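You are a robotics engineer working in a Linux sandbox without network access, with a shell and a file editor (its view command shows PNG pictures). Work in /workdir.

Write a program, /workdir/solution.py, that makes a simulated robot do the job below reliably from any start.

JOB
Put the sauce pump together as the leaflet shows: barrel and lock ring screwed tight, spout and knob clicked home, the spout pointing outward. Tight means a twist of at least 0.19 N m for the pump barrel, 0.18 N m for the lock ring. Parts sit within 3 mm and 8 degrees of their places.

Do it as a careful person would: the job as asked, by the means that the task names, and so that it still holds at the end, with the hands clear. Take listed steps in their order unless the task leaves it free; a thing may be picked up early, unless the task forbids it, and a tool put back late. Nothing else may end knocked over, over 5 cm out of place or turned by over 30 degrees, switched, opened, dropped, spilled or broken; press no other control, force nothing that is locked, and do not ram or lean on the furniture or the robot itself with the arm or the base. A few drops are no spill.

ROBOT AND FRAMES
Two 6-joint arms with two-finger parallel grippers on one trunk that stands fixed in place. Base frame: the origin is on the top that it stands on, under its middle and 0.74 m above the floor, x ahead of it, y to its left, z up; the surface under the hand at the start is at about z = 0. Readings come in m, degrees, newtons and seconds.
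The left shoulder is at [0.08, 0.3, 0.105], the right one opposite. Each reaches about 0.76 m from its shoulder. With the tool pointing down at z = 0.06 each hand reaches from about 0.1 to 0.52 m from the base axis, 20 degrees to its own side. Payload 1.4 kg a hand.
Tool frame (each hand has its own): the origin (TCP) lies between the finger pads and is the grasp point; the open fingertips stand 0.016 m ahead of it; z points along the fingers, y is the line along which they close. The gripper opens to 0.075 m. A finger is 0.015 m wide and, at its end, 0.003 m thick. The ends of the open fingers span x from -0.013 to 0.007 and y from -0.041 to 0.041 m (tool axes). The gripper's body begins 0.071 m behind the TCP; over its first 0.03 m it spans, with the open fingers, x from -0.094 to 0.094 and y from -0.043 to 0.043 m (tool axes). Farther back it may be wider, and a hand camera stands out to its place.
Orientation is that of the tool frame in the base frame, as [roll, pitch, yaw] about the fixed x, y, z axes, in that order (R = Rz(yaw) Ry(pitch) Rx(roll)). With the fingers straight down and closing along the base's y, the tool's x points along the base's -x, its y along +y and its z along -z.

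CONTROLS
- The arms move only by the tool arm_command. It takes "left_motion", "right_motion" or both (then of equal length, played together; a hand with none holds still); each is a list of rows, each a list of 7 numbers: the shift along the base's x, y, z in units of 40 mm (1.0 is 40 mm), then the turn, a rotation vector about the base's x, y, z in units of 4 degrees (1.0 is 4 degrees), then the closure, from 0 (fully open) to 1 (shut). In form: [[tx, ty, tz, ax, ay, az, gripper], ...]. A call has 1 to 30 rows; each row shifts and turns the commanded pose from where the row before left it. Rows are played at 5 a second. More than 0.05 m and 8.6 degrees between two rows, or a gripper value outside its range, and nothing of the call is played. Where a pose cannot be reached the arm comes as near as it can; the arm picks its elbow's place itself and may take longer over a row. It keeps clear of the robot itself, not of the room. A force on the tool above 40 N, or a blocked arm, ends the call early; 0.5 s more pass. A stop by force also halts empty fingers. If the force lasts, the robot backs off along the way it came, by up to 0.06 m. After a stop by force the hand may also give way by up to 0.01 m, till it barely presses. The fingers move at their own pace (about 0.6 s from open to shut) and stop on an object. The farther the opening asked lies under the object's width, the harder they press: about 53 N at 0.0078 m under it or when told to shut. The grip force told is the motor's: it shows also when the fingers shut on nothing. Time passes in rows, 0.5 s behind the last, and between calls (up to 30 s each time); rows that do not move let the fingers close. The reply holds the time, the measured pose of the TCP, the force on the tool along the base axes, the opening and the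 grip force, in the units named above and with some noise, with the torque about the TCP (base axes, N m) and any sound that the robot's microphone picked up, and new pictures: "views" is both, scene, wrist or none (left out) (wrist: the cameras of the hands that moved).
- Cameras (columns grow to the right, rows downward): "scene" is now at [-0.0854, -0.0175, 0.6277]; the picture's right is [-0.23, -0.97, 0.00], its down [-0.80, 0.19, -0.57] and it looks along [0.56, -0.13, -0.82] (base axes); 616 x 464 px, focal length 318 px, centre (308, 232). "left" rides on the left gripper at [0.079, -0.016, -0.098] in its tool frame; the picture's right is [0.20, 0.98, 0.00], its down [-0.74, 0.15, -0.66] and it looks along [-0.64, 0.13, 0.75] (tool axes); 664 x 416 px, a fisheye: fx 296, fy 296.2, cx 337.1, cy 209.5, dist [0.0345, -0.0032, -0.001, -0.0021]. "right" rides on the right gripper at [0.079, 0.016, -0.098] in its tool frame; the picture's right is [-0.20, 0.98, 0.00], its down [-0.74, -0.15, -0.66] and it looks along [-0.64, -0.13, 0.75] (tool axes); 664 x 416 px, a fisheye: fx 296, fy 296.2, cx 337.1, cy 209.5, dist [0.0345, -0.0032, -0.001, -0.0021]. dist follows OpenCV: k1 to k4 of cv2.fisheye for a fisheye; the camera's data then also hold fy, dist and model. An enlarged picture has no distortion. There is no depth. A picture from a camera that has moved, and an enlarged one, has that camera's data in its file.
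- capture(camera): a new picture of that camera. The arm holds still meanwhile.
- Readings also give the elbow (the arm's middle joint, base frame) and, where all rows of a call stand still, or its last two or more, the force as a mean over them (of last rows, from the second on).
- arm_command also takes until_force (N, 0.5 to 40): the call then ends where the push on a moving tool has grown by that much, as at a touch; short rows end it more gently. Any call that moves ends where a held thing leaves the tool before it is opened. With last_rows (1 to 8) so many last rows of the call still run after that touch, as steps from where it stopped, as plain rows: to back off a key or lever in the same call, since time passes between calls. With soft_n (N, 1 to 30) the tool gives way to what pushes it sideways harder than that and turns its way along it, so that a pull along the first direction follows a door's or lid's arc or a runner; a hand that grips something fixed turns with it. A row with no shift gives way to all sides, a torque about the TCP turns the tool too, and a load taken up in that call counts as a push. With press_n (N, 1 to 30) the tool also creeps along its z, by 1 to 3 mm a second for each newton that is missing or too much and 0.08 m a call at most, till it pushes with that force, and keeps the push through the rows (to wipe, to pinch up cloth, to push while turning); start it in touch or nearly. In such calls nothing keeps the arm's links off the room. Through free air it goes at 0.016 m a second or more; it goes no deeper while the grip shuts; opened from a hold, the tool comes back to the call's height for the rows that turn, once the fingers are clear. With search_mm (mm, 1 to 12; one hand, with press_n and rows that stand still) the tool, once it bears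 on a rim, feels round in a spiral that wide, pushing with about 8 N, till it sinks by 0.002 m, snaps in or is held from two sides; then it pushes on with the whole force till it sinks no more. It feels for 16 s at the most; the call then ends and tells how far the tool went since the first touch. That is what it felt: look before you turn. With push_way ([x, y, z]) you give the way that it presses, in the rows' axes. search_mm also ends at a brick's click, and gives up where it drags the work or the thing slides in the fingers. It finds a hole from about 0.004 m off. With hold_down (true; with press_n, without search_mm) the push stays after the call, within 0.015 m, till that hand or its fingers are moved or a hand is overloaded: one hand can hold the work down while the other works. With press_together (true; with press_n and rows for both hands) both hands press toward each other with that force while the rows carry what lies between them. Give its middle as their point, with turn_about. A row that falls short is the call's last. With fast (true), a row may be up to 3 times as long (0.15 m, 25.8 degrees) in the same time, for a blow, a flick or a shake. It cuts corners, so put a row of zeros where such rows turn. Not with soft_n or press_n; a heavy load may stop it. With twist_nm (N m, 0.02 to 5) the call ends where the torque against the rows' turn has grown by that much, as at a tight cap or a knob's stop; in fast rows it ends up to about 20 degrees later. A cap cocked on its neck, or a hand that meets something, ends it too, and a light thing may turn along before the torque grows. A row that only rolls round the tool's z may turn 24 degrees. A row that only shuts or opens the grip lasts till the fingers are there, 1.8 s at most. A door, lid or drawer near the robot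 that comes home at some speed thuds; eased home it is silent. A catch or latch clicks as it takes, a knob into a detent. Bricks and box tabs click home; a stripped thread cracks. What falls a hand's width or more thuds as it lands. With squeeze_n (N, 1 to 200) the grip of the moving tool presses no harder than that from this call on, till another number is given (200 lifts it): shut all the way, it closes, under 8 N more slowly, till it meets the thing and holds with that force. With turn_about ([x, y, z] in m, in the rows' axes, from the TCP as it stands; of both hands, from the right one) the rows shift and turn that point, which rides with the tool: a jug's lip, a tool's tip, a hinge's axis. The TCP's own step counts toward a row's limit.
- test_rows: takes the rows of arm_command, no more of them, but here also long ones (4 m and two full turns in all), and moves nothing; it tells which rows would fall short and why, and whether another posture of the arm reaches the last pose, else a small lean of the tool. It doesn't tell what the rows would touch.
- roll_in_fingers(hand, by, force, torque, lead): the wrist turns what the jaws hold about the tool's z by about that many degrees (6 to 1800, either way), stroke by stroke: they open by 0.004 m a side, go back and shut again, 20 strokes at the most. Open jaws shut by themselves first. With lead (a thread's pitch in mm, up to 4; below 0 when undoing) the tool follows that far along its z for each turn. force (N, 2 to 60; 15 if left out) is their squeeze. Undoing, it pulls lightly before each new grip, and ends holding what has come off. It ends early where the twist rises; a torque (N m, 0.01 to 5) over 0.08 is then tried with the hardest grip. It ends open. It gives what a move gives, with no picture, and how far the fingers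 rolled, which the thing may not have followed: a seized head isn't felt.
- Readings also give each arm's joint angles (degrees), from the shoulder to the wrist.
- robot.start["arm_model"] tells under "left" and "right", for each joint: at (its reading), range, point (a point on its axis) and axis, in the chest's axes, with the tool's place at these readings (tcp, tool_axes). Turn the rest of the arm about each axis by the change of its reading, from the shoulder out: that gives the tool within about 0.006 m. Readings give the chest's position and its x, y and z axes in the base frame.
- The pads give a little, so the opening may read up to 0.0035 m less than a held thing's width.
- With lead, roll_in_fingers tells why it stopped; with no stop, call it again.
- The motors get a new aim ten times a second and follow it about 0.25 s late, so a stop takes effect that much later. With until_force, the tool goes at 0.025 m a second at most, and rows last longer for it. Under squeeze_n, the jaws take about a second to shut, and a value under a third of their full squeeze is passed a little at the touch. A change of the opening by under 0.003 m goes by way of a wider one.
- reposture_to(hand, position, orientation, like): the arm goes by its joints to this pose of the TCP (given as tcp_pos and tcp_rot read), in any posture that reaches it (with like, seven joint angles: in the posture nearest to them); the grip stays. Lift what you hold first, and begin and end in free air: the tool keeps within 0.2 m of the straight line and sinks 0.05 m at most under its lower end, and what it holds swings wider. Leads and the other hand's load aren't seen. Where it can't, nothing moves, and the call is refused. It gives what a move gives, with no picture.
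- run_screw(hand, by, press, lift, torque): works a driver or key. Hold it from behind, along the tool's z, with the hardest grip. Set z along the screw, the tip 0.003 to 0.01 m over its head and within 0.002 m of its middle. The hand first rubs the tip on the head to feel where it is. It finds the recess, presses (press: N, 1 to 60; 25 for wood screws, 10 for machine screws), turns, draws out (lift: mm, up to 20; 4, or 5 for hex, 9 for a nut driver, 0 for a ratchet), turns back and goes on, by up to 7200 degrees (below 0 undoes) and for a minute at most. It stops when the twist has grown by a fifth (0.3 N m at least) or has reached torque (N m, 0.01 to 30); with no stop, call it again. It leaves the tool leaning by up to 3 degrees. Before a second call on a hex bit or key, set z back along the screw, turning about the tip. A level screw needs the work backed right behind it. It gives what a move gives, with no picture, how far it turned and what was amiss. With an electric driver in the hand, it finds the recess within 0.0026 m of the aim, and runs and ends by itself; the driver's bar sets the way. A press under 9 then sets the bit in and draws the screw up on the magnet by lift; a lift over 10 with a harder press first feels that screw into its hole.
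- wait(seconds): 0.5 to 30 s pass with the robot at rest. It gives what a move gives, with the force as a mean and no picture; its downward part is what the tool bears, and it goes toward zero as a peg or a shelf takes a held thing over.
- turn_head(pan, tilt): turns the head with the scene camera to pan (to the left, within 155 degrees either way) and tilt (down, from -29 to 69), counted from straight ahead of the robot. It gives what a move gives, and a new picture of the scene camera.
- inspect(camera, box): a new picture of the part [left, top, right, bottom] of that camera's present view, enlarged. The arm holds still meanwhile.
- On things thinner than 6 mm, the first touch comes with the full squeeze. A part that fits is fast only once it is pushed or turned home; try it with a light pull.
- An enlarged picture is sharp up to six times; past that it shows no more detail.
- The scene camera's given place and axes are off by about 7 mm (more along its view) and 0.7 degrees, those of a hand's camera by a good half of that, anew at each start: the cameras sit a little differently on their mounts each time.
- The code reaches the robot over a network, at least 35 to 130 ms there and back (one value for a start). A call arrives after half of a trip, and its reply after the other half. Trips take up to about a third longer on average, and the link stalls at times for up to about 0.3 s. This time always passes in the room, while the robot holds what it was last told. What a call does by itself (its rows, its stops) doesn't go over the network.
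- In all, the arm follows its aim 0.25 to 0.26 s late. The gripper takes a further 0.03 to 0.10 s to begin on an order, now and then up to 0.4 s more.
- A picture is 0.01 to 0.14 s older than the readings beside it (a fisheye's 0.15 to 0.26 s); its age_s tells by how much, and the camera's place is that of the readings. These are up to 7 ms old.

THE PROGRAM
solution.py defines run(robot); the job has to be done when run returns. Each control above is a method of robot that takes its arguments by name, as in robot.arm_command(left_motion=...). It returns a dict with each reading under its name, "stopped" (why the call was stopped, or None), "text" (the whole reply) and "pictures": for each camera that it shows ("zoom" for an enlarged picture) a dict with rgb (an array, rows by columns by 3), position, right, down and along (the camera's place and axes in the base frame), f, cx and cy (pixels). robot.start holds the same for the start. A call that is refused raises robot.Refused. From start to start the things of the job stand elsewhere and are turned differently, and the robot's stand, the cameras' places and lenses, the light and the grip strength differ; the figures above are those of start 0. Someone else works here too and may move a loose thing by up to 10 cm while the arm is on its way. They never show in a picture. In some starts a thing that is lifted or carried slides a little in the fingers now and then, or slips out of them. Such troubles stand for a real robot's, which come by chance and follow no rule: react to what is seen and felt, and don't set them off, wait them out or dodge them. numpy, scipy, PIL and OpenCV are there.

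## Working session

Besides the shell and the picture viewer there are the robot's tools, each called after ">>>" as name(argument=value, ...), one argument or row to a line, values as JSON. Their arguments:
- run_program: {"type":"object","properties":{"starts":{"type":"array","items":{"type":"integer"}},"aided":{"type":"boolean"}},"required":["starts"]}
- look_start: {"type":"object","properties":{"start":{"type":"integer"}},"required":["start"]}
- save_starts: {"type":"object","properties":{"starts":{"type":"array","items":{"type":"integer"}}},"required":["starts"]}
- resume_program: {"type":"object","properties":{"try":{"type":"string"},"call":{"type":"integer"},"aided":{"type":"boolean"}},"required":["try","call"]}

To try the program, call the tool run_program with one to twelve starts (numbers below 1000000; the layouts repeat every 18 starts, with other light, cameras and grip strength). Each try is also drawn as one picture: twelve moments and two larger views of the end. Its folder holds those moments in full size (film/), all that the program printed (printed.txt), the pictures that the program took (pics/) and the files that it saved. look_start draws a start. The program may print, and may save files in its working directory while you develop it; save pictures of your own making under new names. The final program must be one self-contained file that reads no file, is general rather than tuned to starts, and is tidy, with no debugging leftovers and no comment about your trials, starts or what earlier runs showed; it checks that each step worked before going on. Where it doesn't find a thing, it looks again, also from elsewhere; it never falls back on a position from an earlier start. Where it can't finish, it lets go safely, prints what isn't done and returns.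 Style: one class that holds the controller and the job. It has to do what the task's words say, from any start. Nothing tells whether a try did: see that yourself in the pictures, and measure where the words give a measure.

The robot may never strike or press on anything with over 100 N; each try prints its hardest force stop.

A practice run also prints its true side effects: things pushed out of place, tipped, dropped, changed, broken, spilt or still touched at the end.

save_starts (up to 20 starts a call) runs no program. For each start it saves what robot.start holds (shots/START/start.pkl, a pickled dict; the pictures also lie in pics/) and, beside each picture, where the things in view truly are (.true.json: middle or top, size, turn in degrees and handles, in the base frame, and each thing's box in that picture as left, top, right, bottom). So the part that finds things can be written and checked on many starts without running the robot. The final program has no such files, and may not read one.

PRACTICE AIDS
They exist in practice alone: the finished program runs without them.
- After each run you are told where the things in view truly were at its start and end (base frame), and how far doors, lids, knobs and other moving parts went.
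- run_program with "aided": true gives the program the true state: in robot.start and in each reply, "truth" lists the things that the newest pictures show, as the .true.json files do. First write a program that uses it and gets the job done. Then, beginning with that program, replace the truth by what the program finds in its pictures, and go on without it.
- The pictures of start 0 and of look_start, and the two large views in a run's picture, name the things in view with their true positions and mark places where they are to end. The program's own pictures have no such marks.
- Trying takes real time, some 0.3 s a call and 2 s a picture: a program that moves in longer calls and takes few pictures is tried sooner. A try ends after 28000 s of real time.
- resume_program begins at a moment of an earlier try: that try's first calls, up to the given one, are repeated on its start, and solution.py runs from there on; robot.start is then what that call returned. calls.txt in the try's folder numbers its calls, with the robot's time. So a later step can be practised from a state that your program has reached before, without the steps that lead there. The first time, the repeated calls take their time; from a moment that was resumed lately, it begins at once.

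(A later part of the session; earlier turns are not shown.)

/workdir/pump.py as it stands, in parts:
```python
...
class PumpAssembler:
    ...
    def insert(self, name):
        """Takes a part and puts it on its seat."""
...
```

>>> run_program(
  starts=[318,319,320,321,322,323],
  aided=false,
)

```text
start 318: the program ran to its end; ended at 1473 s after 797 calls; force stops 0; side effects: none; picture: runs/046_start318/film.png
truly, at the start (base frame, m): valve foot middle [0.332, 0.073, 0.022], turned 65.0 degrees; large ball middle [0.199, -0.173, 0.01], turned -25.0 degrees; return spring middle [0.199, -0.125, 0.018], turned 101.0 degrees; lid gasket middle [0.346, 0.395, 0.004], turned 89.0 degrees; pump lid middle [0.174, 0.148, 0.007], turned -11.0 degrees; portion collar middle [0.245, -0.27, 0.005], turned -147.0 degrees; portion collar middle [0.196, 0.049, 0.005], turned 76.0 degrees; pump barrel middle [0.391, 0.206, 0.05], turned -31.0 degrees; spout tube middle [0.433, -0.065, 0.068], turned 1.0 degrees; lock ring middle [0.513, -0.19, 0.009], turned 99.0 degrees; plunger knob middle [0.121, 0.011, 0.012], turned -125.0 degrees; jet strainer middle [0.391, -0.353, 0.016], turned 90.0 degrees; jet strainer middle [0.347, -0.353, 0.016], turned 90.0 degrees; jet strainer middle [0.391, -0.397, 0.016], turned 90.0 degrees; jet strainer middle [0.303, -0.353, 0.016], turned 90.0 degrees; jet strainer middle [0.347, -0.397, 0.016], turned 90.0 degrees
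truly, at the end (base frame, m): valve foot middle [0.263, 0.046, 0.022], turned 69.0 degrees; large ball middle [0.254, 0.022, 0.028], turned 65.0 degrees; small ball middle [0.275, 0.076, 0.025], turned -175.0 degrees; return spring middle [0.254, 0.023, 0.048], turned 95.0 degrees; plunger middle [0.253, 0.022, 0.116], turned 7.0 degrees; pump lid middle [0.262, 0.045, 0.101], turned 69.0 degrees; portion collar middle [0.253, 0.022, 0.132], turned -78.0 degrees; portion collar middle [0.253, 0.022, 0.142], turned 40.0 degrees; pump barrel middle [0.254, 0.022, 0.068], turned -81.0 degrees; spout tube middle [0.283, 0.1, 0.097], turned 70.0 degrees; lock ring middle [0.254, 0.022, 0.117], turned 128.0 degrees; plunger knob middle [0.253, 0.022, 0.167], turned -101.0 degrees; spray header middle [0.305, -0.62, 0.02], turned -90.0 degrees; jet strainer middle [0.259, -0.397, 0.016], turned 90.0 degrees
The pump is put together.

start 319: the program ran to its end; ended at 1434 s after 761 calls; force stops 0; side effects: none; picture: runs/046_start319/film.png
truly, at the start (base frame, m): valve foot middle [0.169, -0.191, 0.022], turned 110.0 degrees; large ball middle [0.336, -0.119, 0.01], turned 69.0 degrees; return spring middle [0.452, 0.201, 0.018], turned -145.0 degrees; plunger middle [0.355, 0.212, 0.05], turned 166.0 degrees; lid gasket middle [0.273, -0.094, 0.004], turned 81.0 degrees; pump lid middle [0.432, 0.037, 0.007], turned 123.0 degrees; portion collar middle [0.223, -0.311, 0.005], turned 40.0 degrees; portion collar middle [0.431, -0.317, 0.005], turned -123.0 degrees; pump barrel middle [0.138, 0.17, 0.05], turned -25.0 degrees; spout tube middle [0.406, -0.216, 0.068], turned -10.0 degrees; lock ring middle [0.427, -0.087, 0.009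], turned 84.0 degrees; plunger knob middle [0.157, 0.019, 0.012], turned 162.0 degrees; drying block middle [0.327, -0.202, 0.017], turned -100.0 degrees; jet strainer middle [0.391, -0.453, 0.016], turned 90.0 degrees; jet strainer middle [0.347, -0.453, 0.016], turned 90.0 degrees; jet strainer middle [0.303, -0.453, 0.016], turned 90.0 degrees
truly, at the end (base frame, m): valve foot middle [0.249, 0.083, 0.022], turned 114.0 degrees; small ball middle [0.235, 0.113, 0.025], turned 47.0 degrees; plunger middle [0.259, 0.06, 0.116], turned 135.0 degrees; lid gasket middle [0.259, 0.06, 0.09], turned 84.0 degrees; pump lid middle [0.249, 0.083, 0.101], turned 114.0 degrees; portion collar middle [0.26, 0.06, 0.132], turned 140.0 degrees; portion collar middle [0.259, 0.06, 0.142], turned -65.0 degrees; pump barrel middle [0.259, 0.06, 0.068], turned -46.0 degrees; spout tube middle [0.225, 0.136, 0.097], turned 115.0 degrees; lock ring middle [0.259, 0.06, 0.117], turned 112.0 degrees; plunger knob middle [0.259, 0.06, 0.167], turned 170.0 degrees; jet strainer middle [0.259, -0.453, 0.016], turned 90.0 degrees; spray header middle [0.305, -0.72, 0.02], turned -90.0 degrees; jet strainer middle [0.303, -0.497, 0.016], turned 90.0 degrees; jet strainer middle [0.303, -0.453, 0.016], turned 90.0 degrees; strainer block middle [0.325, -0.475, 0.007], turned -90.0 degrees
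The pump is put together.

start 320: the program ran to its end; ended at 1508 s after 769 calls; force stops 0; side effects: none; picture: runs/046_start320/film.png
truly, at the start (base frame, m): valve foot middle [0.317, 0.155, 0.022], turned 17.0 degrees; large ball middle [0.494, -0.221, 0.01], turned 149.0 degrees; small ball middle [0.233, -0.26, 0.007], turned 143.0 degrees; return spring middle [0.25, 0.012, 0.018], turned -17.0 degrees; plunger middle [0.182, 0.326, 0.05], turned -59.0 degrees; lid gasket middle [0.117, -0.093, 0.004], turned -7.0 degrees; pump lid middle [0.449, 0.05, 0.007], turned -94.0 degrees; portion collar middle [0.328, -0.212, 0.005], turned 28.0 degrees; portion collar middle [0.234, -0.206, 0.005], turned -82.0 degrees; pump barrel middle [0.141, 0.129, 0.05], turned -123.0 degrees; spout tube middle [0.417, -0.099, 0.068], turned -5.0 degrees; lock ring middle [0.332, 0.032, 0.009], turned -116.0 degrees; plunger knob middle [0.299, -0.277, 0.012], turned 76.0 degrees; jet strainer middle [0.391, -0.353, 0.016], turned 90.0 degrees; jet strainer middle [0.347, -0.353, 0.016], turned 90.0 degrees; jet strainer middle [0.391, -0.397, 0.016], turned 90.0 degrees
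truly, at the end (base frame, m): valve foot middle [0.196, -0.047, 0.022], turned -90.0 degrees; large ball middle [0.195, -0.021, 0.028], turned -110.0 degrees; small ball middle [0.197, -0.079, 0.025], turned 178.0 degrees; return spring middle [0.196, -0.021, 0.048], turned -6.0 degrees; plunger middle [0.196, -0.021, 0.116], turned -164.0 degrees; lid gasket middle [0.196, -0.021, 0.09], turned 7.0 degrees; pump lid middle [0.196, -0.046, 0.101], turned -90.0 degrees; portion collar middle [0.196, -0.021, 0.142], turned 75.0 degrees; portion collar middle [0.196, -0.021, 0.132], turned -20.0 degrees; pump barrel middle [0.196, -0.021, 0.068], turned -122.0 degrees; spout tube middle [0.197, -0.105, 0.097], turned -89.0 degrees; lock ring middle [0.196, -0.021, 0.117], turned -141.0 degrees; plunger knob middle [0.196, -0.021, 0.167], turned 153.0 degrees; spray header middle [0.305, -0.62, 0.02], turned -90.0 degrees; jet strainer middle [0.259, -0.397, 0.016], turned 90.0 degrees; jet strainer middle [0.259, -0.353, 0.016], turned 90.0 degrees
The pump is put together.

start 321: the program ran to its end; ended at 1565 s after 807 calls; force stops 0; side effects: none; picture: runs/046_start321/film.png
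truly, at the start (base frame, m): valve foot middle [0.393, -0.204, 0.022], turned 9.0 degrees; large ball middle [0.14, -0.265, 0.01], turned -89.0 degrees; return spring middle [0.285, 0.111, 0.018], turned 113.0 degrees; plunger middle [0.422, 0.119, 0.05], turned 156.0 degrees; lid gasket middle [0.317, 0.013, 0.004], turned -106.0 degrees; pump lid middle [0.42, -0.045, 0.007], turned -99.0 degrees; portion collar middle [0.302, -0.455, 0.005], turned 38.0 degrees; portion collar middle [0.137, -0.422, 0.005], turned 92.0 degrees; pump barrel middle [0.12, 0.121, 0.05], turned 137.0 degrees; spout tube middle [0.393, -0.343, 0.068], turned -5.0 degrees; lock ring middle [0.287, -0.18, 0.009], turned 167.0 degrees; plunger knob middle [0.434, -0.44, 0.012], turned -10.0 degrees; drying block middle [0.313, -0.337, 0.017], turned -95.0 degrees; sauce pump leaflet middle [0.62, -0.153, 0.133], turned -91.0 degrees; yellow divider middle [0.411, 0.62, 0.033], turned -90.0 degrees; white divider middle [0.371, 0.62, 0.033], turned -90.0 degrees
truly, at the end (base frame, m): valve foot middle [0.217, 0.027, 0.022], turned 90.0 degrees; large ball middle [0.217, 0.001, 0.028], turned -37.0 degrees; small ball middle [0.217, 0.059, 0.025], turned -105.0 degrees; plunger middle [0.217, 0.001, 0.116], turned 125.0 degrees; lid gasket middle [0.217, 0.002, 0.09], turned -92.0 degrees; pump lid middle [0.217, 0.025, 0.101], turned 90.0 degrees; portion collar middle [0.217, 0.001, 0.132], turned 129.0 degrees; portion collar middle [0.217, 0.001, 0.142], turned -118.0 degrees; pump barrel middle [0.217, 0.001, 0.068], turned 151.0 degrees; spout tube middle [0.217, 0.085, 0.097], turned 91.0 degrees; lock ring middle [0.217, 0.001, 0.117], turned 155.0 degrees; plunger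 knob middle [0.217, 0.001, 0.167], turned 65.0 degrees; jet strainer middle [0.259, -0.597, 0.016], turned 90.0 degrees; jet strainer middle [0.259, -0.553, 0.016], turned 90.0 degrees; jet strainer middle [0.303, -0.597, 0.016], turned 90.0 degrees; jet strainer middle [0.303, -0.553, 0.016], turned 90.0 degrees
The pump is put together.

start 322: the program ran to its end; ended at 1534 s after 805 calls; force stops 0; side effects: none; picture: runs/046_start322/film.png
truly, at the start (base frame, m): valve foot middle [0.432, 0.168, 0.022], turned -29.0 degrees; large ball middle [0.133, -0.139, 0.01], turned -16.0 degrees; return spring middle [0.252, 0.296, 0.018], turned -76.0 degrees; plunger middle [0.233, 0.126, 0.05], turned -50.0 degrees; lid gasket middle [0.166, 0.22, 0.004], turned -118.0 degrees; pump lid middle [0.443, -0.046, 0.007], turned 96.0 degrees; portion collar middle [0.198, -0.257, 0.005], turned -104.0 degrees; pump barrel middle [0.303, 0.024, 0.05], turned 178.0 degrees; spout tube middle [0.445, -0.18, 0.068], turned 11.0 degrees; lock ring middle [0.189, 0.006, 0.009], turned -19.0 degrees; plunger knob middle [0.42, -0.322, 0.012], turned -74.0 degrees; drying block middle [0.366, -0.196, 0.017], turned -79.0 degrees; jet strainer middle [0.391, -0.453, 0.016], turned 90.0 degrees; jet strainer middle [0.347, -0.453, 0.016], turned 90.0 degrees; jet strainer middle [0.303, -0.453, 0.016], turned 90.0 degrees; strainer block middle [0.325, -0.475, 0.007], turned -90.0 degrees
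truly, at the end (base frame, m): valve foot middle [0.185, -0.021, 0.022], turned 81.0 degrees; large ball middle [0.181, -0.046, 0.028], turned -53.0 degrees; plunger middle [0.181, -0.046, 0.116], turned -44.0 degrees; lid gasket middle [0.182, -0.046, 0.09], turned -112.0 degrees; pump lid middle [0.185, -0.022, 0.101], turned 81.0 degrees; portion collar middle [0.181, -0.046, 0.142], turned 161.0 degrees; portion collar middle [0.181, -0.046, 0.132], turned -23.0 degrees; pump barrel middle [0.181, -0.046, 0.068], turned 170.0 degrees; spout tube middle [0.194, 0.037, 0.097], turned 81.0 degrees; lock ring middle [0.181, -0.046, 0.117], turned -38.0 degrees; plunger knob middle [0.181, -0.046, 0.167], turned -8.0 degrees; jet strainer middle [0.259, -0.497, 0.016], turned 90.0 degrees; jet strainer middle [0.259, -0.453, 0.016], turned 90.0 degrees; spray header middle [0.305, -0.72, 0.02], turned -90.0 degrees; jet strainer middle [0.303, -0.497, 0.016], turned 90.0 degrees; jet strainer middle [0.303, -0.453, 0.016], turned 90.0 degrees
The pump is put together.

start 323: the program ran to its end; ended at 1673 s after 888 calls; force stops 0; side effects: none; picture: runs/046_start323/film.png
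truly, at the start (base frame, m): valve foot middle [0.262, 0.164, 0.022], turned 115.0 degrees; large ball middle [0.11, -0.03, 0.01], turned -178.0 degrees; return spring middle [0.139, 0.161, 0.018], turned -176.0 degrees; plunger middle [0.404, -0.002, 0.05], turned 156.0 degrees; lid gasket middle [0.294, 0.367, 0.004], turned -136.0 degrees; pump lid middle [0.458, 0.138, 0.007], turned -97.0 degrees; portion collar middle [0.24, -0.231, 0.005], turned -135.0 degrees; portion collar middle [0.139, 0.018, 0.005], turned -149.0 degrees; pump barrel middle [0.214, 0.027, 0.05], turned -5.0 degrees; spout tube middle [0.447, -0.118, 0.068], turned -7.0 degrees; lock ring middle [0.475, 0.001, 0.009], turned -106.0 degrees; plunger knob middle [0.375, -0.192, 0.012], turned -153.0 degrees; jet strainer middle [0.391, -0.353, 0.016], turned 90.0 degrees; jet strainer middle [0.347, -0.353, 0.016], turned 90.0 degrees; jet strainer middle [0.391, -0.397, 0.016], turned 90.0 degrees; jet strainer middle [0.303, -0.353, 0.016], turned 90.0 degrees
truly, at the end (base frame, m): valve foot middle [0.257, 0.001, 0.022], turned 92.0 degrees; large ball middle [0.259, -0.025, 0.028], turned -146.0 degrees; small ball middle [0.256, 0.033, 0.025], turned 77.0 degrees; return spring middle [0.259, -0.024, 0.048], turned 151.0 degrees; plunger middle [0.259, -0.025, 0.116], turned 160.0 degrees; pump lid middle [0.258, 0.0, 0.101], turned 92.0 degrees; portion collar middle [0.259, -0.025, 0.142], turned -88.0 degrees; portion collar middle [0.259, -0.025, 0.132], turned -132.0 degrees; pump barrel middle [0.258, -0.025, 0.068], turned -3.0 degrees; spout tube middle [0.256, 0.059, 0.097], turned 89.0 degrees; lock ring middle [0.258, -0.025, 0.117], turned -175.0 degrees;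 plunger knob middle [0.259, -0.025, 0.167], turned -106.0 degrees; spray header middle [0.305, -0.62, 0.02], turned -90.0 degrees; jet strainer middle [0.259, -0.397, 0.016], turned 90.0 degrees
Trouble: the foot slipped out of the fingers.
Trouble: the lid slipped out of the fingers.
Trouble: the ring is not where it was.
Trouble: something is in the way of the right hand.
The pump is put together.
```

View /workdir/runs/046_start323/film.png

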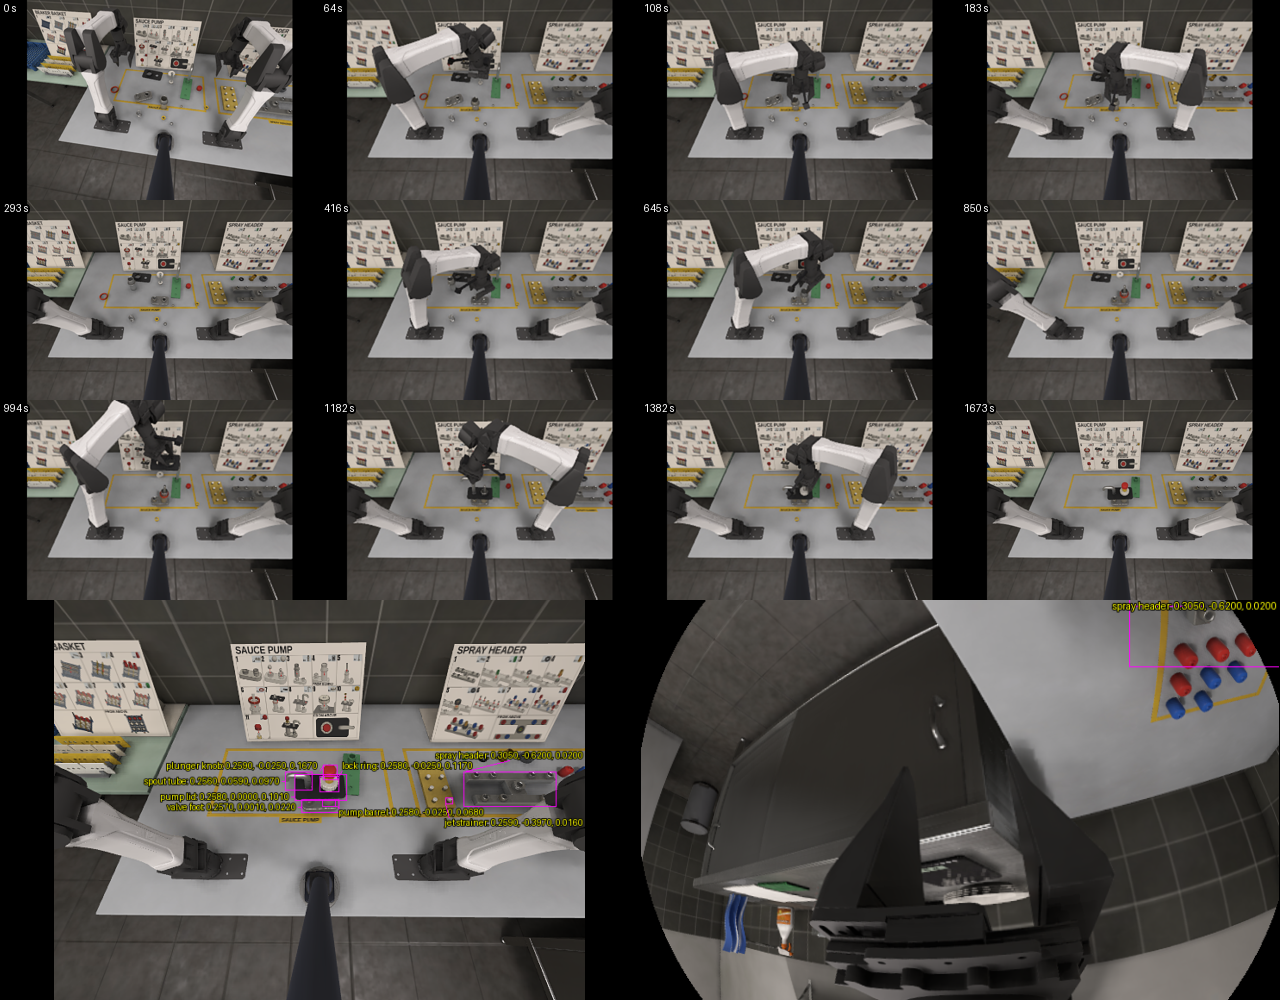

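```bash
cd /workdir; ls runs/046_start323 | head; ls runs/046_start323/pics | wc -l; ls runs/046_start323/pics | sed -n 100,112p; ls runs/046_start323/film; sed -n 200,215p runs/046_start323/calls.txt | cut -c1-220; cat runs/046_start323/printed.txt
```

```text
calls.txt
film
film.png
pics
printed.txt
solution.py
442
107_right.png
110_right.json
110_right.png
112_right.json
112_right.png
116_scene.json
116_scene.png
117_zoom.json
117_zoom.png
118_zoom.json
118_zoom.png
119_zoom.json
119_zoom.png
00_0s.png
01_64s.png
02_108s.png
03_183s.png
04_293s.png
05_416s.png
06_645s.png
07_850s.png
08_994s.png
09_1182s.png
10_1382s.png
11_1673s.png
200 397.3 s arm_command
201 398.3 s arm_command
202 399.9 s arm_command
203 402.4 s arm_command
204 403.4 s arm_command
205 403.5 s inspect
206 405.6 s arm_command
207 406.4 s arm_command
208 407.2 s arm_command
209 408.2 s arm_command
210 408.3 s inspect
211 409.4 s arm_command
212 410.2 s arm_command
213 411.1 s arm_command
214 412.7 s arm_command
215 413.7 s arm_command
Trouble: the foot slipped out of the fingers.
Trouble: the lid slipped out of the fingers.
Trouble: the ring is not where it was.
Trouble: something is in the way of the right hand.
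The pump is put together.
```

```bash
cd /workdir && cat > dev/sheet.py <<'E'
import sys,glob,os,json,cv2,numpy as np
def pics(d,a,b,kind='zoom'):
    fs=sorted((int(os.path.basename(f).split('_')[0]),f) for f in glob.glob(d+f'/pics/*_{kind}.png'))
    return [(n,f) for n,f in fs if a<=n<=b]
def sheet(items,out,cols=6,w=260):
    h=w*5//8;ims=[]
    for lab,f in items:
        im=cv2.resize(cv2.imread(f),(w,h),interpolation=cv2.INTER_AREA);cv2.putText(im,str(lab),(3,14),0,.5,(0,255,255),1,cv2.LINE_AA);ims.append(im)
    ims+=[np.zeros_like(ims[0])]*(-len(ims)%cols)
    cv2.imwrite(out,np.vstack([np.hstack(ims[i:i+cols]) for i in range(0,len(ims),cols)]))
if __name__=='__main__':
    r,s,a,b=map(int,sys.argv[1:5]);it=pics(f'runs/{r:03d}_start{s}',a,b);print(len(it));sheet(it[:54],'tmp/a.png')
E
python3 dev/sheet.py 46 323 440 720; cat runs/046_start323/pics/205_zoom.json | cut -c1-500; grep -v -E "arm_command$|inspect$|capture$" runs/046_start323/calls.txt | head
```

```text
79
5 17.2 s turn_headcat: runs/046_start323/pics/205_zoom.json: No such file or directory
```

View /workdir/tmp/a.png

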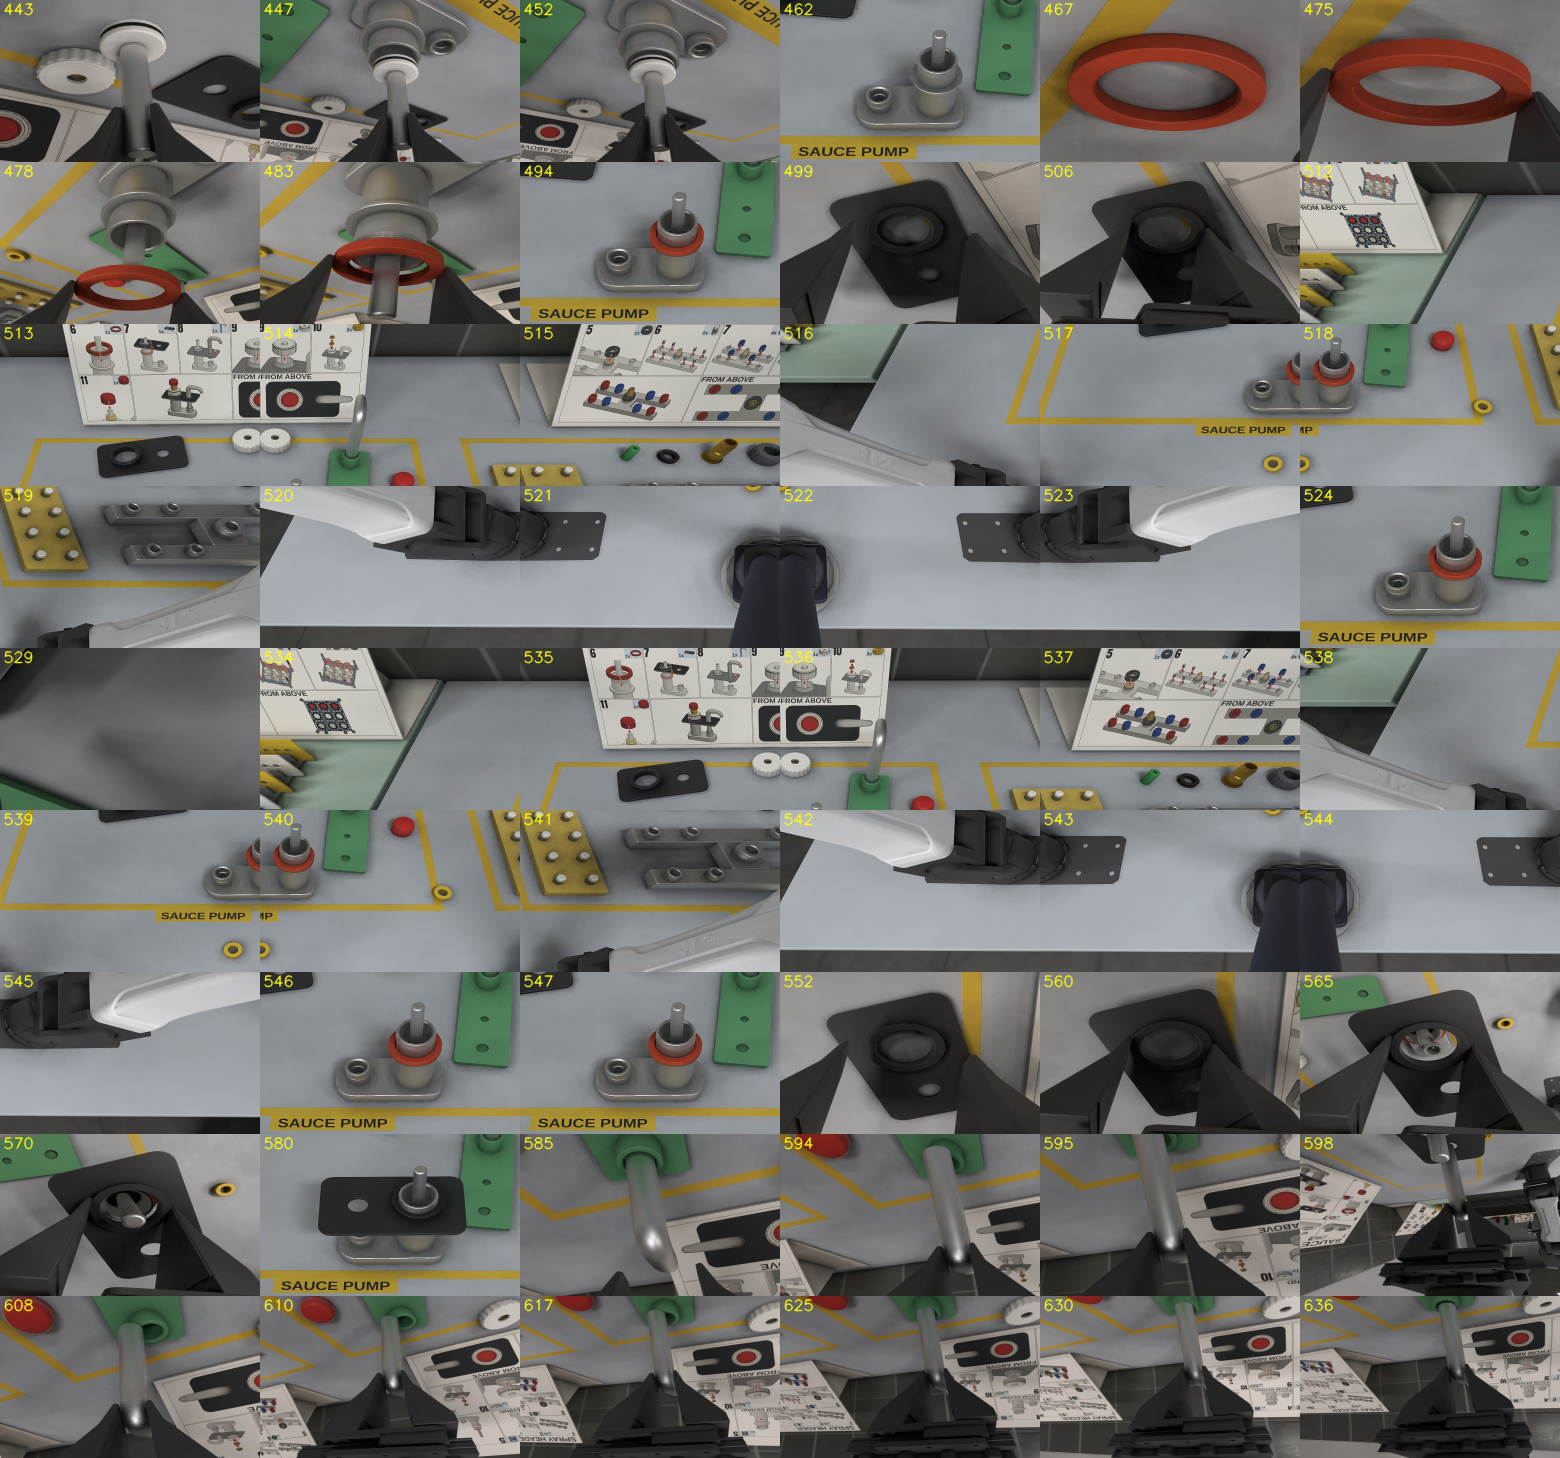

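```bash
cd /workdir && sed -n 592,612p runs/046_start323/calls.txt | cut -c1-260; cat runs/046_start323/pics/529_zoom.json | tr -d ' \n' | cut -c1-400; echo; cat runs/046_start323/pics/598_zoom.json | tr -d ' \n' | cut -c1-400; python3 - <<'E'
import sys;sys.path.insert(0,'dev')
from sheet import *
d='runs/046_start323'
it=pics(d,597,600)+pics(d,640,720)
print([n for n,_ in it])
sheet([x for x in it if not 645<x[0]<655][:15],'tmp/a.png',3,520)
E
```

```text
592 1103.5 s arm_command
593 1107.9 s arm_command
594 1109.3 s arm_command
595 1111.3 s arm_command
596 1113.0 s arm_command
597 1113.1 s inspect
598 1120.3 s arm_command
599 1122.3 s arm_command
600 1122.4 s capture
601 1122.5 s inspect
602 1122.6 s inspect
603 1122.7 s inspect
604 1122.8 s inspect
605 1122.9 s inspect
606 1123.0 s inspect
607 1123.1 s inspect
608 1123.2 s inspect
609 1123.3 s inspect
610 1123.4 s inspect
611 1123.5 s inspect
612 1123.7 s inspect
{"position":[0.2815,0.0384,0.1522],"right":[0.8435,0.5371,-0.0044],"down":[0.4183,-0.6516,0.6329],"along":[0.337,-0.5356,-0.7743],"f":1591.2,"cx":361.7,"cy":680.6,"age_s":0.194}

{"position":[0.2459,-0.1012,0.2294],"right":[-0.9757,0.14,0.1682],"down":[0.1799,0.0747,0.9808],"along":[0.1247,0.9873,-0.0981],"f":359.5,"cx":413.1,"cy":335.2,"age_s":0.214}
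[598, 646, 650, 651, 652, 653, 654, 655, 656, 657, 658, 659, 660, 661, 662, 663, 668, 675, 676, 679, 684, 696, 701, 708, 711, 716]
```

View /workdir/tmp/a.png

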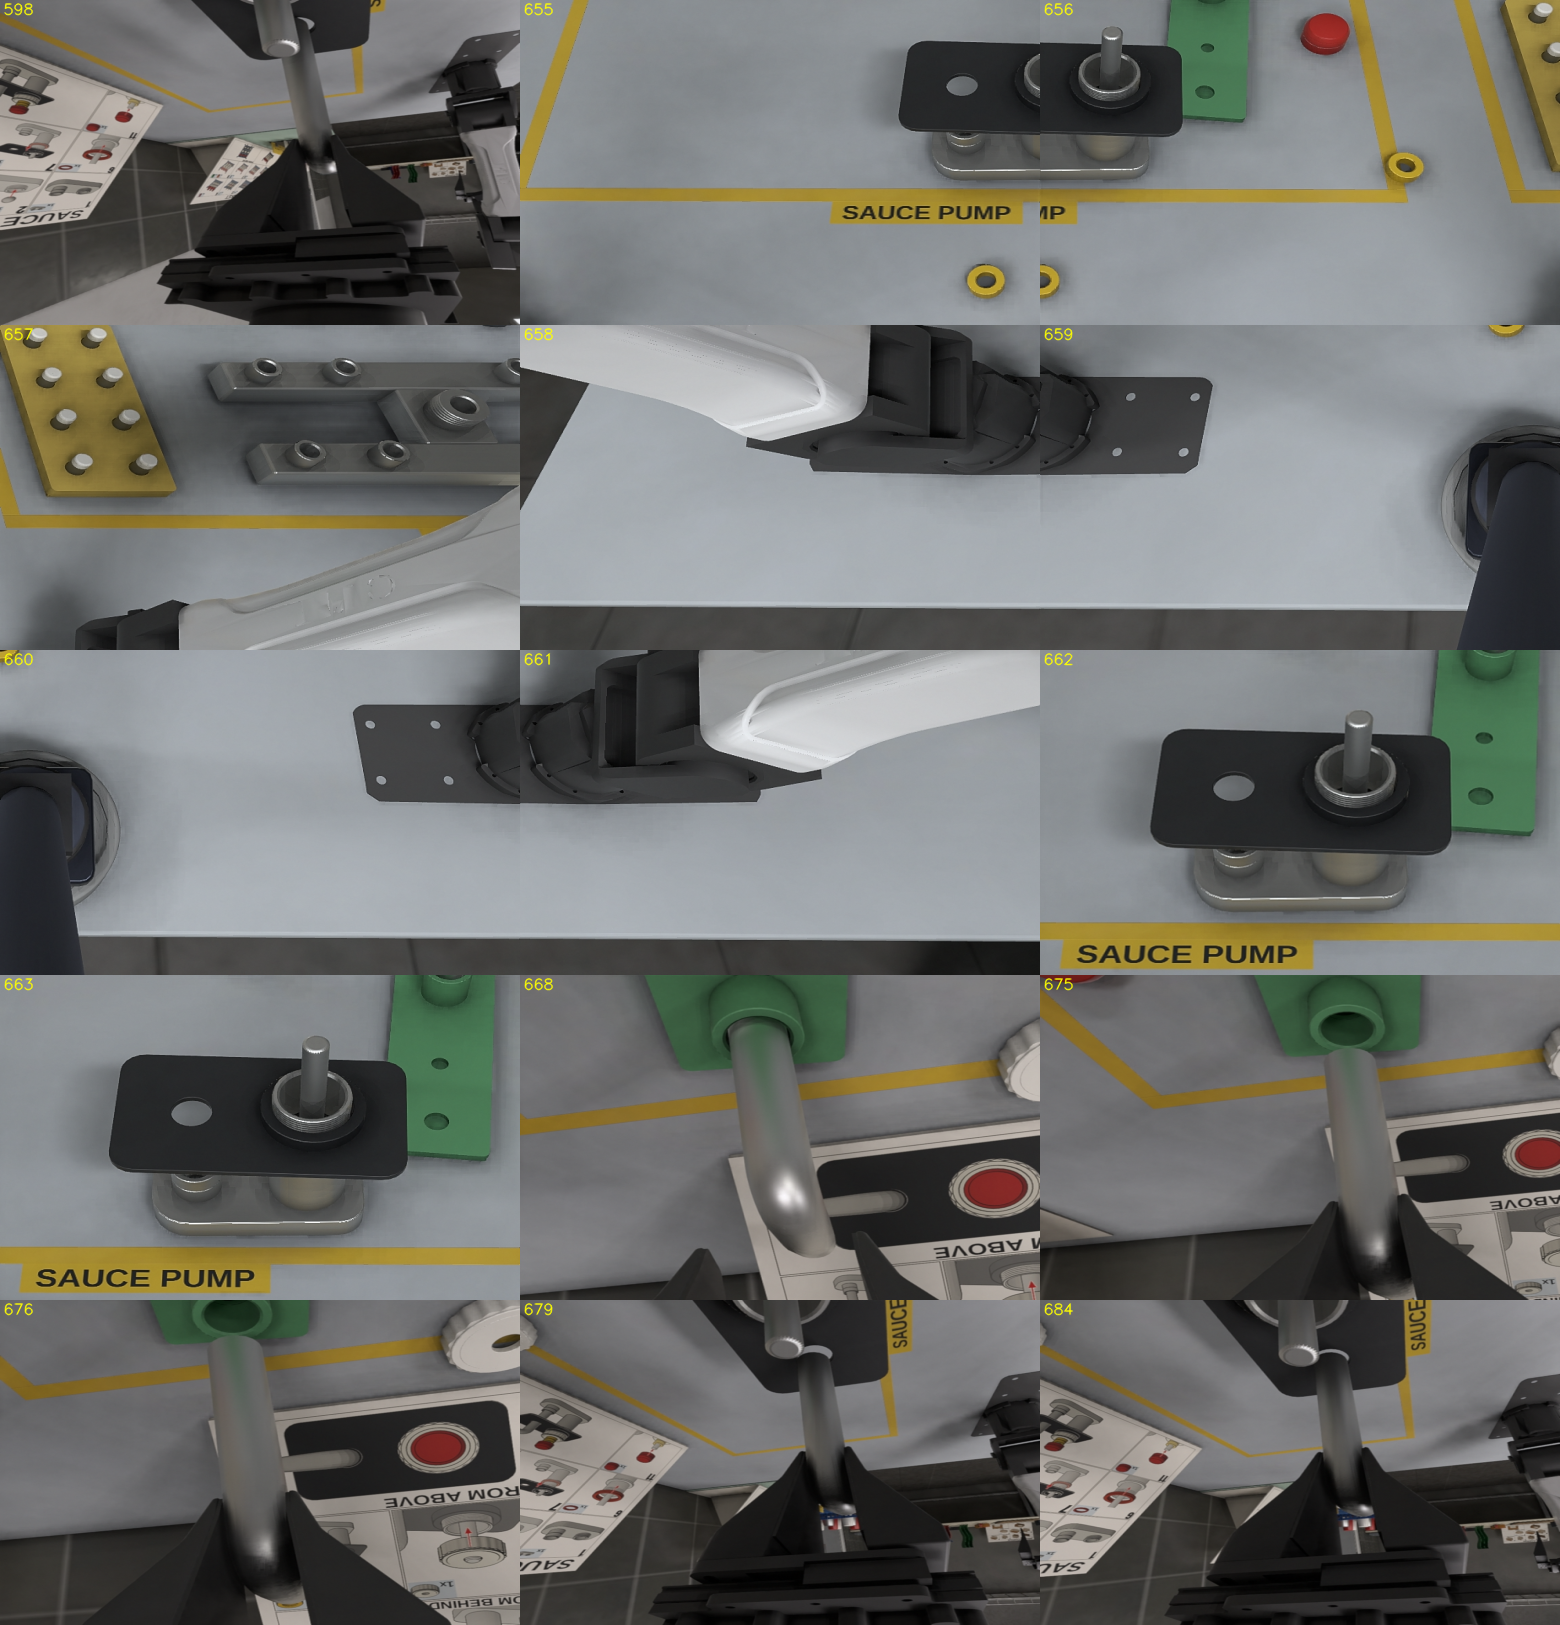

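>>> run_program(
  starts=[324,325,326,327,328,329],
  aided=false,
)

```text
start 324: the program ran to its end; ended at 1400 s after 753 calls; force stops 0; side effects: none; picture: runs/047_start324/film.png
truly, at the start (base frame, m): valve foot middle [0.172, 0.018, 0.022], turned -99.0 degrees; large ball middle [0.241, -0.008, 0.01], turned -103.0 degrees; small ball middle [0.322, -0.217, 0.007], turned 2.0 degrees; return spring middle [0.173, -0.191, 0.018], turned -171.0 degrees; plunger middle [0.254, -0.063, 0.05], turned -151.0 degrees; lid gasket middle [0.319, 0.005, 0.004], turned 174.0 degrees; pump lid middle [0.426, 0.031, 0.007], turned -89.0 degrees; portion collar middle [0.406, -0.236, 0.005], turned -87.0 degrees; portion collar middle [0.352, -0.323, 0.005], turned 129.0 degrees; pump barrel middle [0.283, 0.142, 0.05], turned 43.0 degrees; spout tube middle [0.403, -0.129, 0.068], turned 6.0 degrees; lock ring middle [0.521, -0.269, 0.009], turned 26.0 degrees; plunger knob middle [0.273, -0.35, 0.012], turned 17.0 degrees; jet strainer middle [0.391, -0.453, 0.016], turned 90.0 degrees; jet strainer middle [0.347, -0.453, 0.016], turned 90.0 degrees; jet strainer middle [0.303, -0.453, 0.016], turned 90.0 degrees
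truly, at the end (base frame, m): valve foot middle [0.178, 0.052, 0.022], turned 91.0 degrees; large ball middle [0.179, 0.026, 0.028], turned -93.0 degrees; small ball middle [0.177, 0.084, 0.025], turned 1.0 degrees; return spring middle [0.18, 0.025, 0.048], turned -105.0 degrees; plunger middle [0.18, 0.026, 0.116], turned -150.0 degrees; lid gasket middle [0.179, 0.026, 0.09], turned 167.0 degrees; pump lid middle [0.178, 0.051, 0.101], turned 92.0 degrees; portion collar middle [0.18, 0.026, 0.132], turned -26.0 degrees; portion collar middle [0.18, 0.026, 0.142], turned -153.0 degrees; pump barrel middle [0.179, 0.026, 0.068], turned 15.0 degrees; spout tube middle [0.177, 0.11, 0.097], turned 91.0 degrees; lock ring middle [0.179, 0.026, 0.117], turned 92.0 degrees; plunger knob middle [0.18, 0.026, 0.167], turned 109.0 degrees; jet strainer middle [0.259, -0.497, 0.016], turned 90.0 degrees; jet strainer middle [0.259, -0.453, 0.016], turned 90.0 degrees; spray header middle [0.305, -0.72, 0.02], turned -90.0 degrees
The pump is put together.

start 325: the program ran to its end; ended at 1514 s after 783 calls; force stops 0; side effects: none; picture: runs/047_start325/film.png
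truly, at the start (base frame, m): valve foot middle [0.092, 0.024, 0.022], turned -84.0 degrees; large ball middle [0.457, -0.112, 0.01], turned 165.0 degrees; return spring middle [0.324, 0.254, 0.018], turned 120.0 degrees; plunger middle [0.393, 0.336, 0.05], turned -78.0 degrees; lid gasket middle [0.235, 0.356, 0.004], turned -82.0 degrees; pump lid middle [0.412, 0.216, 0.007], turned -92.0 degrees; portion collar middle [0.388, -0.167, 0.005], turned -70.0 degrees; portion collar middle [0.31, 0.098, 0.005], turned 8.0 degrees; pump barrel middle [0.341, 0.503, 0.05], turned 44.0 degrees; spout tube middle [0.398, 0.028, 0.068], turned 37.0 degrees; lock ring middle [0.242, 0.111, 0.009], turned -104.0 degrees; plunger knob middle [0.312, 0.147, 0.012], turned -10.0 degrees; jet strainer middle [0.391, -0.297, 0.016], turned 90.0 degrees; jet strainer middle [0.391, -0.253, 0.016], turned 90.0 degrees; jet strainer middle [0.347, -0.297, 0.016], turned 90.0 degrees; jet strainer middle [0.347, -0.253, 0.016], turned 90.0 degrees
truly, at the end (base frame, m): valve foot middle [0.169, -0.037, 0.022], turned 70.0 degrees; large ball middle [0.16, -0.061, 0.028], turned -64.0 degrees; small ball middle [0.18, -0.007, 0.025], turned -95.0 degrees; return spring middle [0.16, -0.062, 0.048], turned 52.0 degrees; lid gasket middle [0.16, -0.062, 0.09], turned 153.0 degrees; pump lid middle [0.169, -0.038, 0.101], turned 69.0 degrees; portion collar middle [0.161, -0.062, 0.132], turned -31.0 degrees; portion collar middle [0.161, -0.062, 0.142], turned -13.0 degrees; pump barrel middle [0.16, -0.061, 0.068], turned -66.0 degrees; spout tube middle [0.189, 0.018, 0.097], turned 71.0 degrees; lock ring middle [0.16, -0.061, 0.117], turned -75.0 degrees; plunger knob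 middle [0.161, -0.062, 0.167], turned -60.0 degrees; kitchen scale middle [-0.26, -0.97, 0.169], turned 180.0 degrees; spray header middle [0.305, -0.52, 0.02], turned -90.0 degrees
The pump is put together.

start 326: the program ran to its end; ended at 1489 s after 757 calls; force stops 0; side effects: none; picture: runs/047_start326/film.png
truly, at the start (base frame, m): valve foot middle [0.139, 0.083, 0.022], turned -96.0 degrees; large ball middle [0.172, -0.049, 0.01], turned 118.0 degrees; small ball middle [0.295, -0.04, 0.007], turned -74.0 degrees; return spring middle [0.178, -0.105, 0.018], turned -111.0 degrees; plunger middle [0.454, 0.206, 0.05], turned 48.0 degrees; lid gasket middle [0.332, 0.041, 0.004], turned 168.0 degrees; pump lid middle [0.403, -0.084, 0.007], turned 9.0 degrees; portion collar middle [0.228, -0.088, 0.005], turned -74.0 degrees; portion collar middle [0.318, -0.267, 0.005], turned 172.0 degrees; pump barrel middle [0.212, 0.198, 0.05], turned -109.0 degrees; spout tube middle [0.41, -0.205, 0.068], turned 0.0 degrees; lock ring middle [0.414, -0.289, 0.009], turned 174.0 degrees; plunger knob middle [0.317, -0.329, 0.012], turned -163.0 degrees; drying block middle [0.33, -0.205, 0.017], turned -90.0 degrees; jet strainer middle [0.391, -0.453, 0.016], turned 90.0 degrees; jet strainer middle [0.347, -0.453, 0.016], turned 90.0 degrees
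truly, at the end (base frame, m): valve foot middle [0.175, 0.046, 0.022], turned 92.0 degrees; large ball middle [0.177, 0.019, 0.028], turned 120.0 degrees; small ball middle [0.174, 0.077, 0.025], turned -78.0 degrees; return spring middle [0.177, 0.019, 0.048], turned -122.0 degrees; plunger middle [0.177, 0.02, 0.116], turned -10.0 degrees; pump lid middle [0.175, 0.045, 0.101], turned 92.0 degrees; portion collar middle [0.177, 0.02, 0.142], turned -27.0 degrees; portion collar middle [0.176, 0.02, 0.132], turned -126.0 degrees; pump barrel middle [0.176, 0.02, 0.068], turned -122.0 degrees; spout tube middle [0.173, 0.104, 0.097], turned 93.0 degrees; lock ring middle [0.176, 0.02, 0.117], turned -135.0 degrees; plunger knob middle [0.177, 0.02, 0.167], turned -86.0 degrees; jet strainer middle [0.259, -0.497, 0.016], turned 90.0 degrees; jet strainer middle [0.259, -0.453, 0.016], turned 90.0 degrees; spray header middle [0.305, -0.72, 0.02], turned -90.0 degrees; jet strainer middle [0.303, -0.497, 0.016], turned 90.0 degrees
The pump is put together.

start 327: the program ran to its end; ended at 1521 s after 775 calls; force stops 0; side effects: none; picture: runs/047_start327/film.png
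truly, at the start (base frame, m): valve foot middle [0.464, 0.354, 0.022], turned 74.0 degrees; large ball middle [0.313, -0.046, 0.01], turned 102.0 degrees; small ball middle [0.331, 0.14, 0.007], turned 60.0 degrees; return spring middle [0.146, 0.094, 0.018], turned -84.0 degrees; plunger middle [0.258, 0.377, 0.05], turned -100.0 degrees; lid gasket middle [0.189, -0.019, 0.004], turned -144.0 degrees; pump lid middle [0.435, 0.159, 0.007], turned -81.0 degrees; portion collar middle [0.216, 0.146, 0.005], turned 33.0 degrees; portion collar middle [0.226, 0.071, 0.005], turned -170.0 degrees; pump barrel middle [0.07, 0.149, 0.05], turned -98.0 degrees; spout tube middle [0.427, -0.14, 0.068], turned -5.0 degrees; lock ring middle [0.274, 0.21, 0.009], turned -100.0 degrees; plunger knob middle [0.338, 0.08, 0.012], turned -109.0 degrees; jet strainer middle [0.391, -0.353, 0.016], turned 90.0 degrees; jet strainer middle [0.347, -0.353, 0.016], turned 90.0 degrees; jet strainer middle [0.391, -0.397, 0.016], turned 90.0 degrees
truly, at the end (base frame, m): valve foot middle [0.15, -0.036, 0.022], turned 116.0 degrees; large ball middle [0.161, -0.06, 0.028], turned -63.0 degrees; small ball middle [0.136, -0.008, 0.025], turned -2.0 degrees; return spring middle [0.162, -0.059, 0.048], turned -85.0 degrees; plunger middle [0.162, -0.059, 0.116], turned -179.0 degrees; lid gasket middle [0.162, -0.059, 0.09], turned -147.0 degrees; pump lid middle [0.151, -0.038, 0.101], turned 116.0 degrees; portion collar middle [0.162, -0.06, 0.142], turned -1.0 degrees; portion collar middle [0.162, -0.059, 0.132], turned 173.0 degrees; pump barrel middle [0.162, -0.059, 0.068], turned -101.0 degrees; spout tube middle [0.124, 0.016, 0.097], turned 117.0 degrees; lock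 ring middle [0.162, -0.059, 0.117], turned -157.0 degrees; plunger knob middle [0.162, -0.059, 0.167], turned -83.0 degrees; spray header middle [0.305, -0.62, 0.02], turned -90.0 degrees
The pump is put together.

start 328: the program ran to its end; ended at 1543 s after 779 calls; force stops 0; side effects: none; picture: runs/047_start328/film.png
truly, at the start (base frame, m): valve foot middle [0.258, 0.014, 0.022], turned 73.0 degrees; large ball middle [0.181, -0.294, 0.01], turned -118.0 degrees; small ball middle [0.399, -0.11, 0.007], turned 90.0 degrees; return spring middle [0.29, 0.111, 0.018], turned 134.0 degrees; plunger middle [0.384, 0.287, 0.05], turned -32.0 degrees; lid gasket middle [0.201, 0.212, 0.004], turned 65.0 degrees; pump lid middle [0.369, 0.072, 0.007], turned -92.0 degrees; portion collar middle [0.18, -0.041, 0.005], turned -172.0 degrees; portion collar middle [0.181, 0.008, 0.005], turned 122.0 degrees; pump barrel middle [0.292, 0.219, 0.05], turned 48.0 degrees; spout tube middle [0.331, -0.173, 0.068], turned 1.0 degrees; lock ring middle [0.003, -0.127, 0.009], turned 60.0 degrees; plunger knob middle [0.364, -0.041, 0.012], turned -44.0 degrees; jet strainer middle [0.341, -0.403, 0.016], turned 90.0 degrees; jet strainer middle [0.297, -0.403, 0.016], turned 90.0 degrees; jet strainer middle [0.341, -0.447, 0.016], turned 90.0 degrees
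truly, at the end (base frame, m): valve foot middle [0.218, 0.027, 0.022], turned 89.0 degrees; small ball middle [0.218, 0.059, 0.025], turned -22.0 degrees; return spring middle [0.217, 0.001, 0.048], turned 109.0 degrees; lid gasket middle [0.218, 0.001, 0.09], turned 45.0 degrees; pump lid middle [0.218, 0.026, 0.101], turned 89.0 degrees; portion collar middle [0.218, 0.002, 0.132], turned -173.0 degrees; portion collar middle [0.218, 0.002, 0.142], turned 136.0 degrees; pump barrel middle [0.218, 0.001, 0.068], turned 3.0 degrees; spout tube middle [0.219, 0.085, 0.097], turned 89.0 degrees; lock ring middle [0.218, 0.001, 0.117], turned 18.0 degrees; plunger knob middle [0.218, 0.001, 0.167], turned -29.0 degrees; spray header middle [0.255, -0.67, 0.02], turned -90.0 degrees; jet strainer middle [0.209, -0.447, 0.016], turned 90.0 degrees; jet strainer middle [0.209, -0.403, 0.016], turned 90.0 degrees; jet strainer middle [0.253, -0.447, 0.016], turned 90.0 degrees; jet strainer middle [0.253, -0.403, 0.016], turned 90.0 degrees
The pump is put together.

start 329: the program ran to its end; ended at 1451 s after 780 calls; force stops 0; side effects: none; picture: runs/047_start329/film.png
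truly, at the start (base frame, m): valve foot middle [0.298, 0.014, 0.022], turned -136.0 degrees; large ball middle [0.198, 0.149, 0.01], turned 86.0 degrees; small ball middle [0.336, 0.17, 0.007], turned -145.0 degrees; return spring middle [0.497, 0.331, 0.018], turned -135.0 degrees; plunger middle [0.304, 0.31, 0.05], turned -173.0 degrees; lid gasket middle [0.138, 0.044, 0.004], turned 102.0 degrees; pump lid middle [0.443, 0.137, 0.007], turned -88.0 degrees; portion collar middle [0.186, -0.04, 0.005], turned -126.0 degrees; portion collar middle [0.215, -0.211, 0.005], turned 174.0 degrees; pump barrel middle [0.281, 0.173, 0.05], turned -167.0 degrees; spout tube middle [0.449, -0.13, 0.068], turned 2.0 degrees; lock ring middle [0.42, -0.025, 0.009], turned -109.0 degrees; plunger knob middle [0.268, -0.271, 0.012], turned 168.0 degrees; jet strainer middle [0.391, -0.353, 0.016], turned 90.0 degrees; jet strainer middle [0.347, -0.353, 0.016], turned 90.0 degrees; jet strainer middle [0.391, -0.397, 0.016], turned 90.0 degrees
truly, at the end (base frame, m): valve foot middle [0.218, 0.027, 0.022], turned 94.0 degrees; large ball middle [0.219, 0.001, 0.028], turned 105.0 degrees; lid gasket middle [0.219, 0.002, 0.09], turned 47.0 degrees; pump lid middle [0.218, 0.026, 0.101], turned 93.0 degrees; portion collar middle [0.22, 0.001, 0.132], turned -152.0 degrees; portion collar middle [0.22, 0.002, 0.142], turned -166.0 degrees; pump barrel middle [0.22, 0.001, 0.068], turned 167.0 degrees; spout tube middle [0.213, 0.085, 0.097], turned 96.0 degrees; lock ring middle [0.22, 0.001, 0.117], turned -130.0 degrees; plunger knob middle [0.22, 0.002, 0.167], turned -113.0 degrees; spray header middle [0.305, -0.62, 0.02], turned -90.0 degrees; jet strainer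 middle [0.259, -0.397, 0.016], turned 90.0 degrees
The pump is put together.
```

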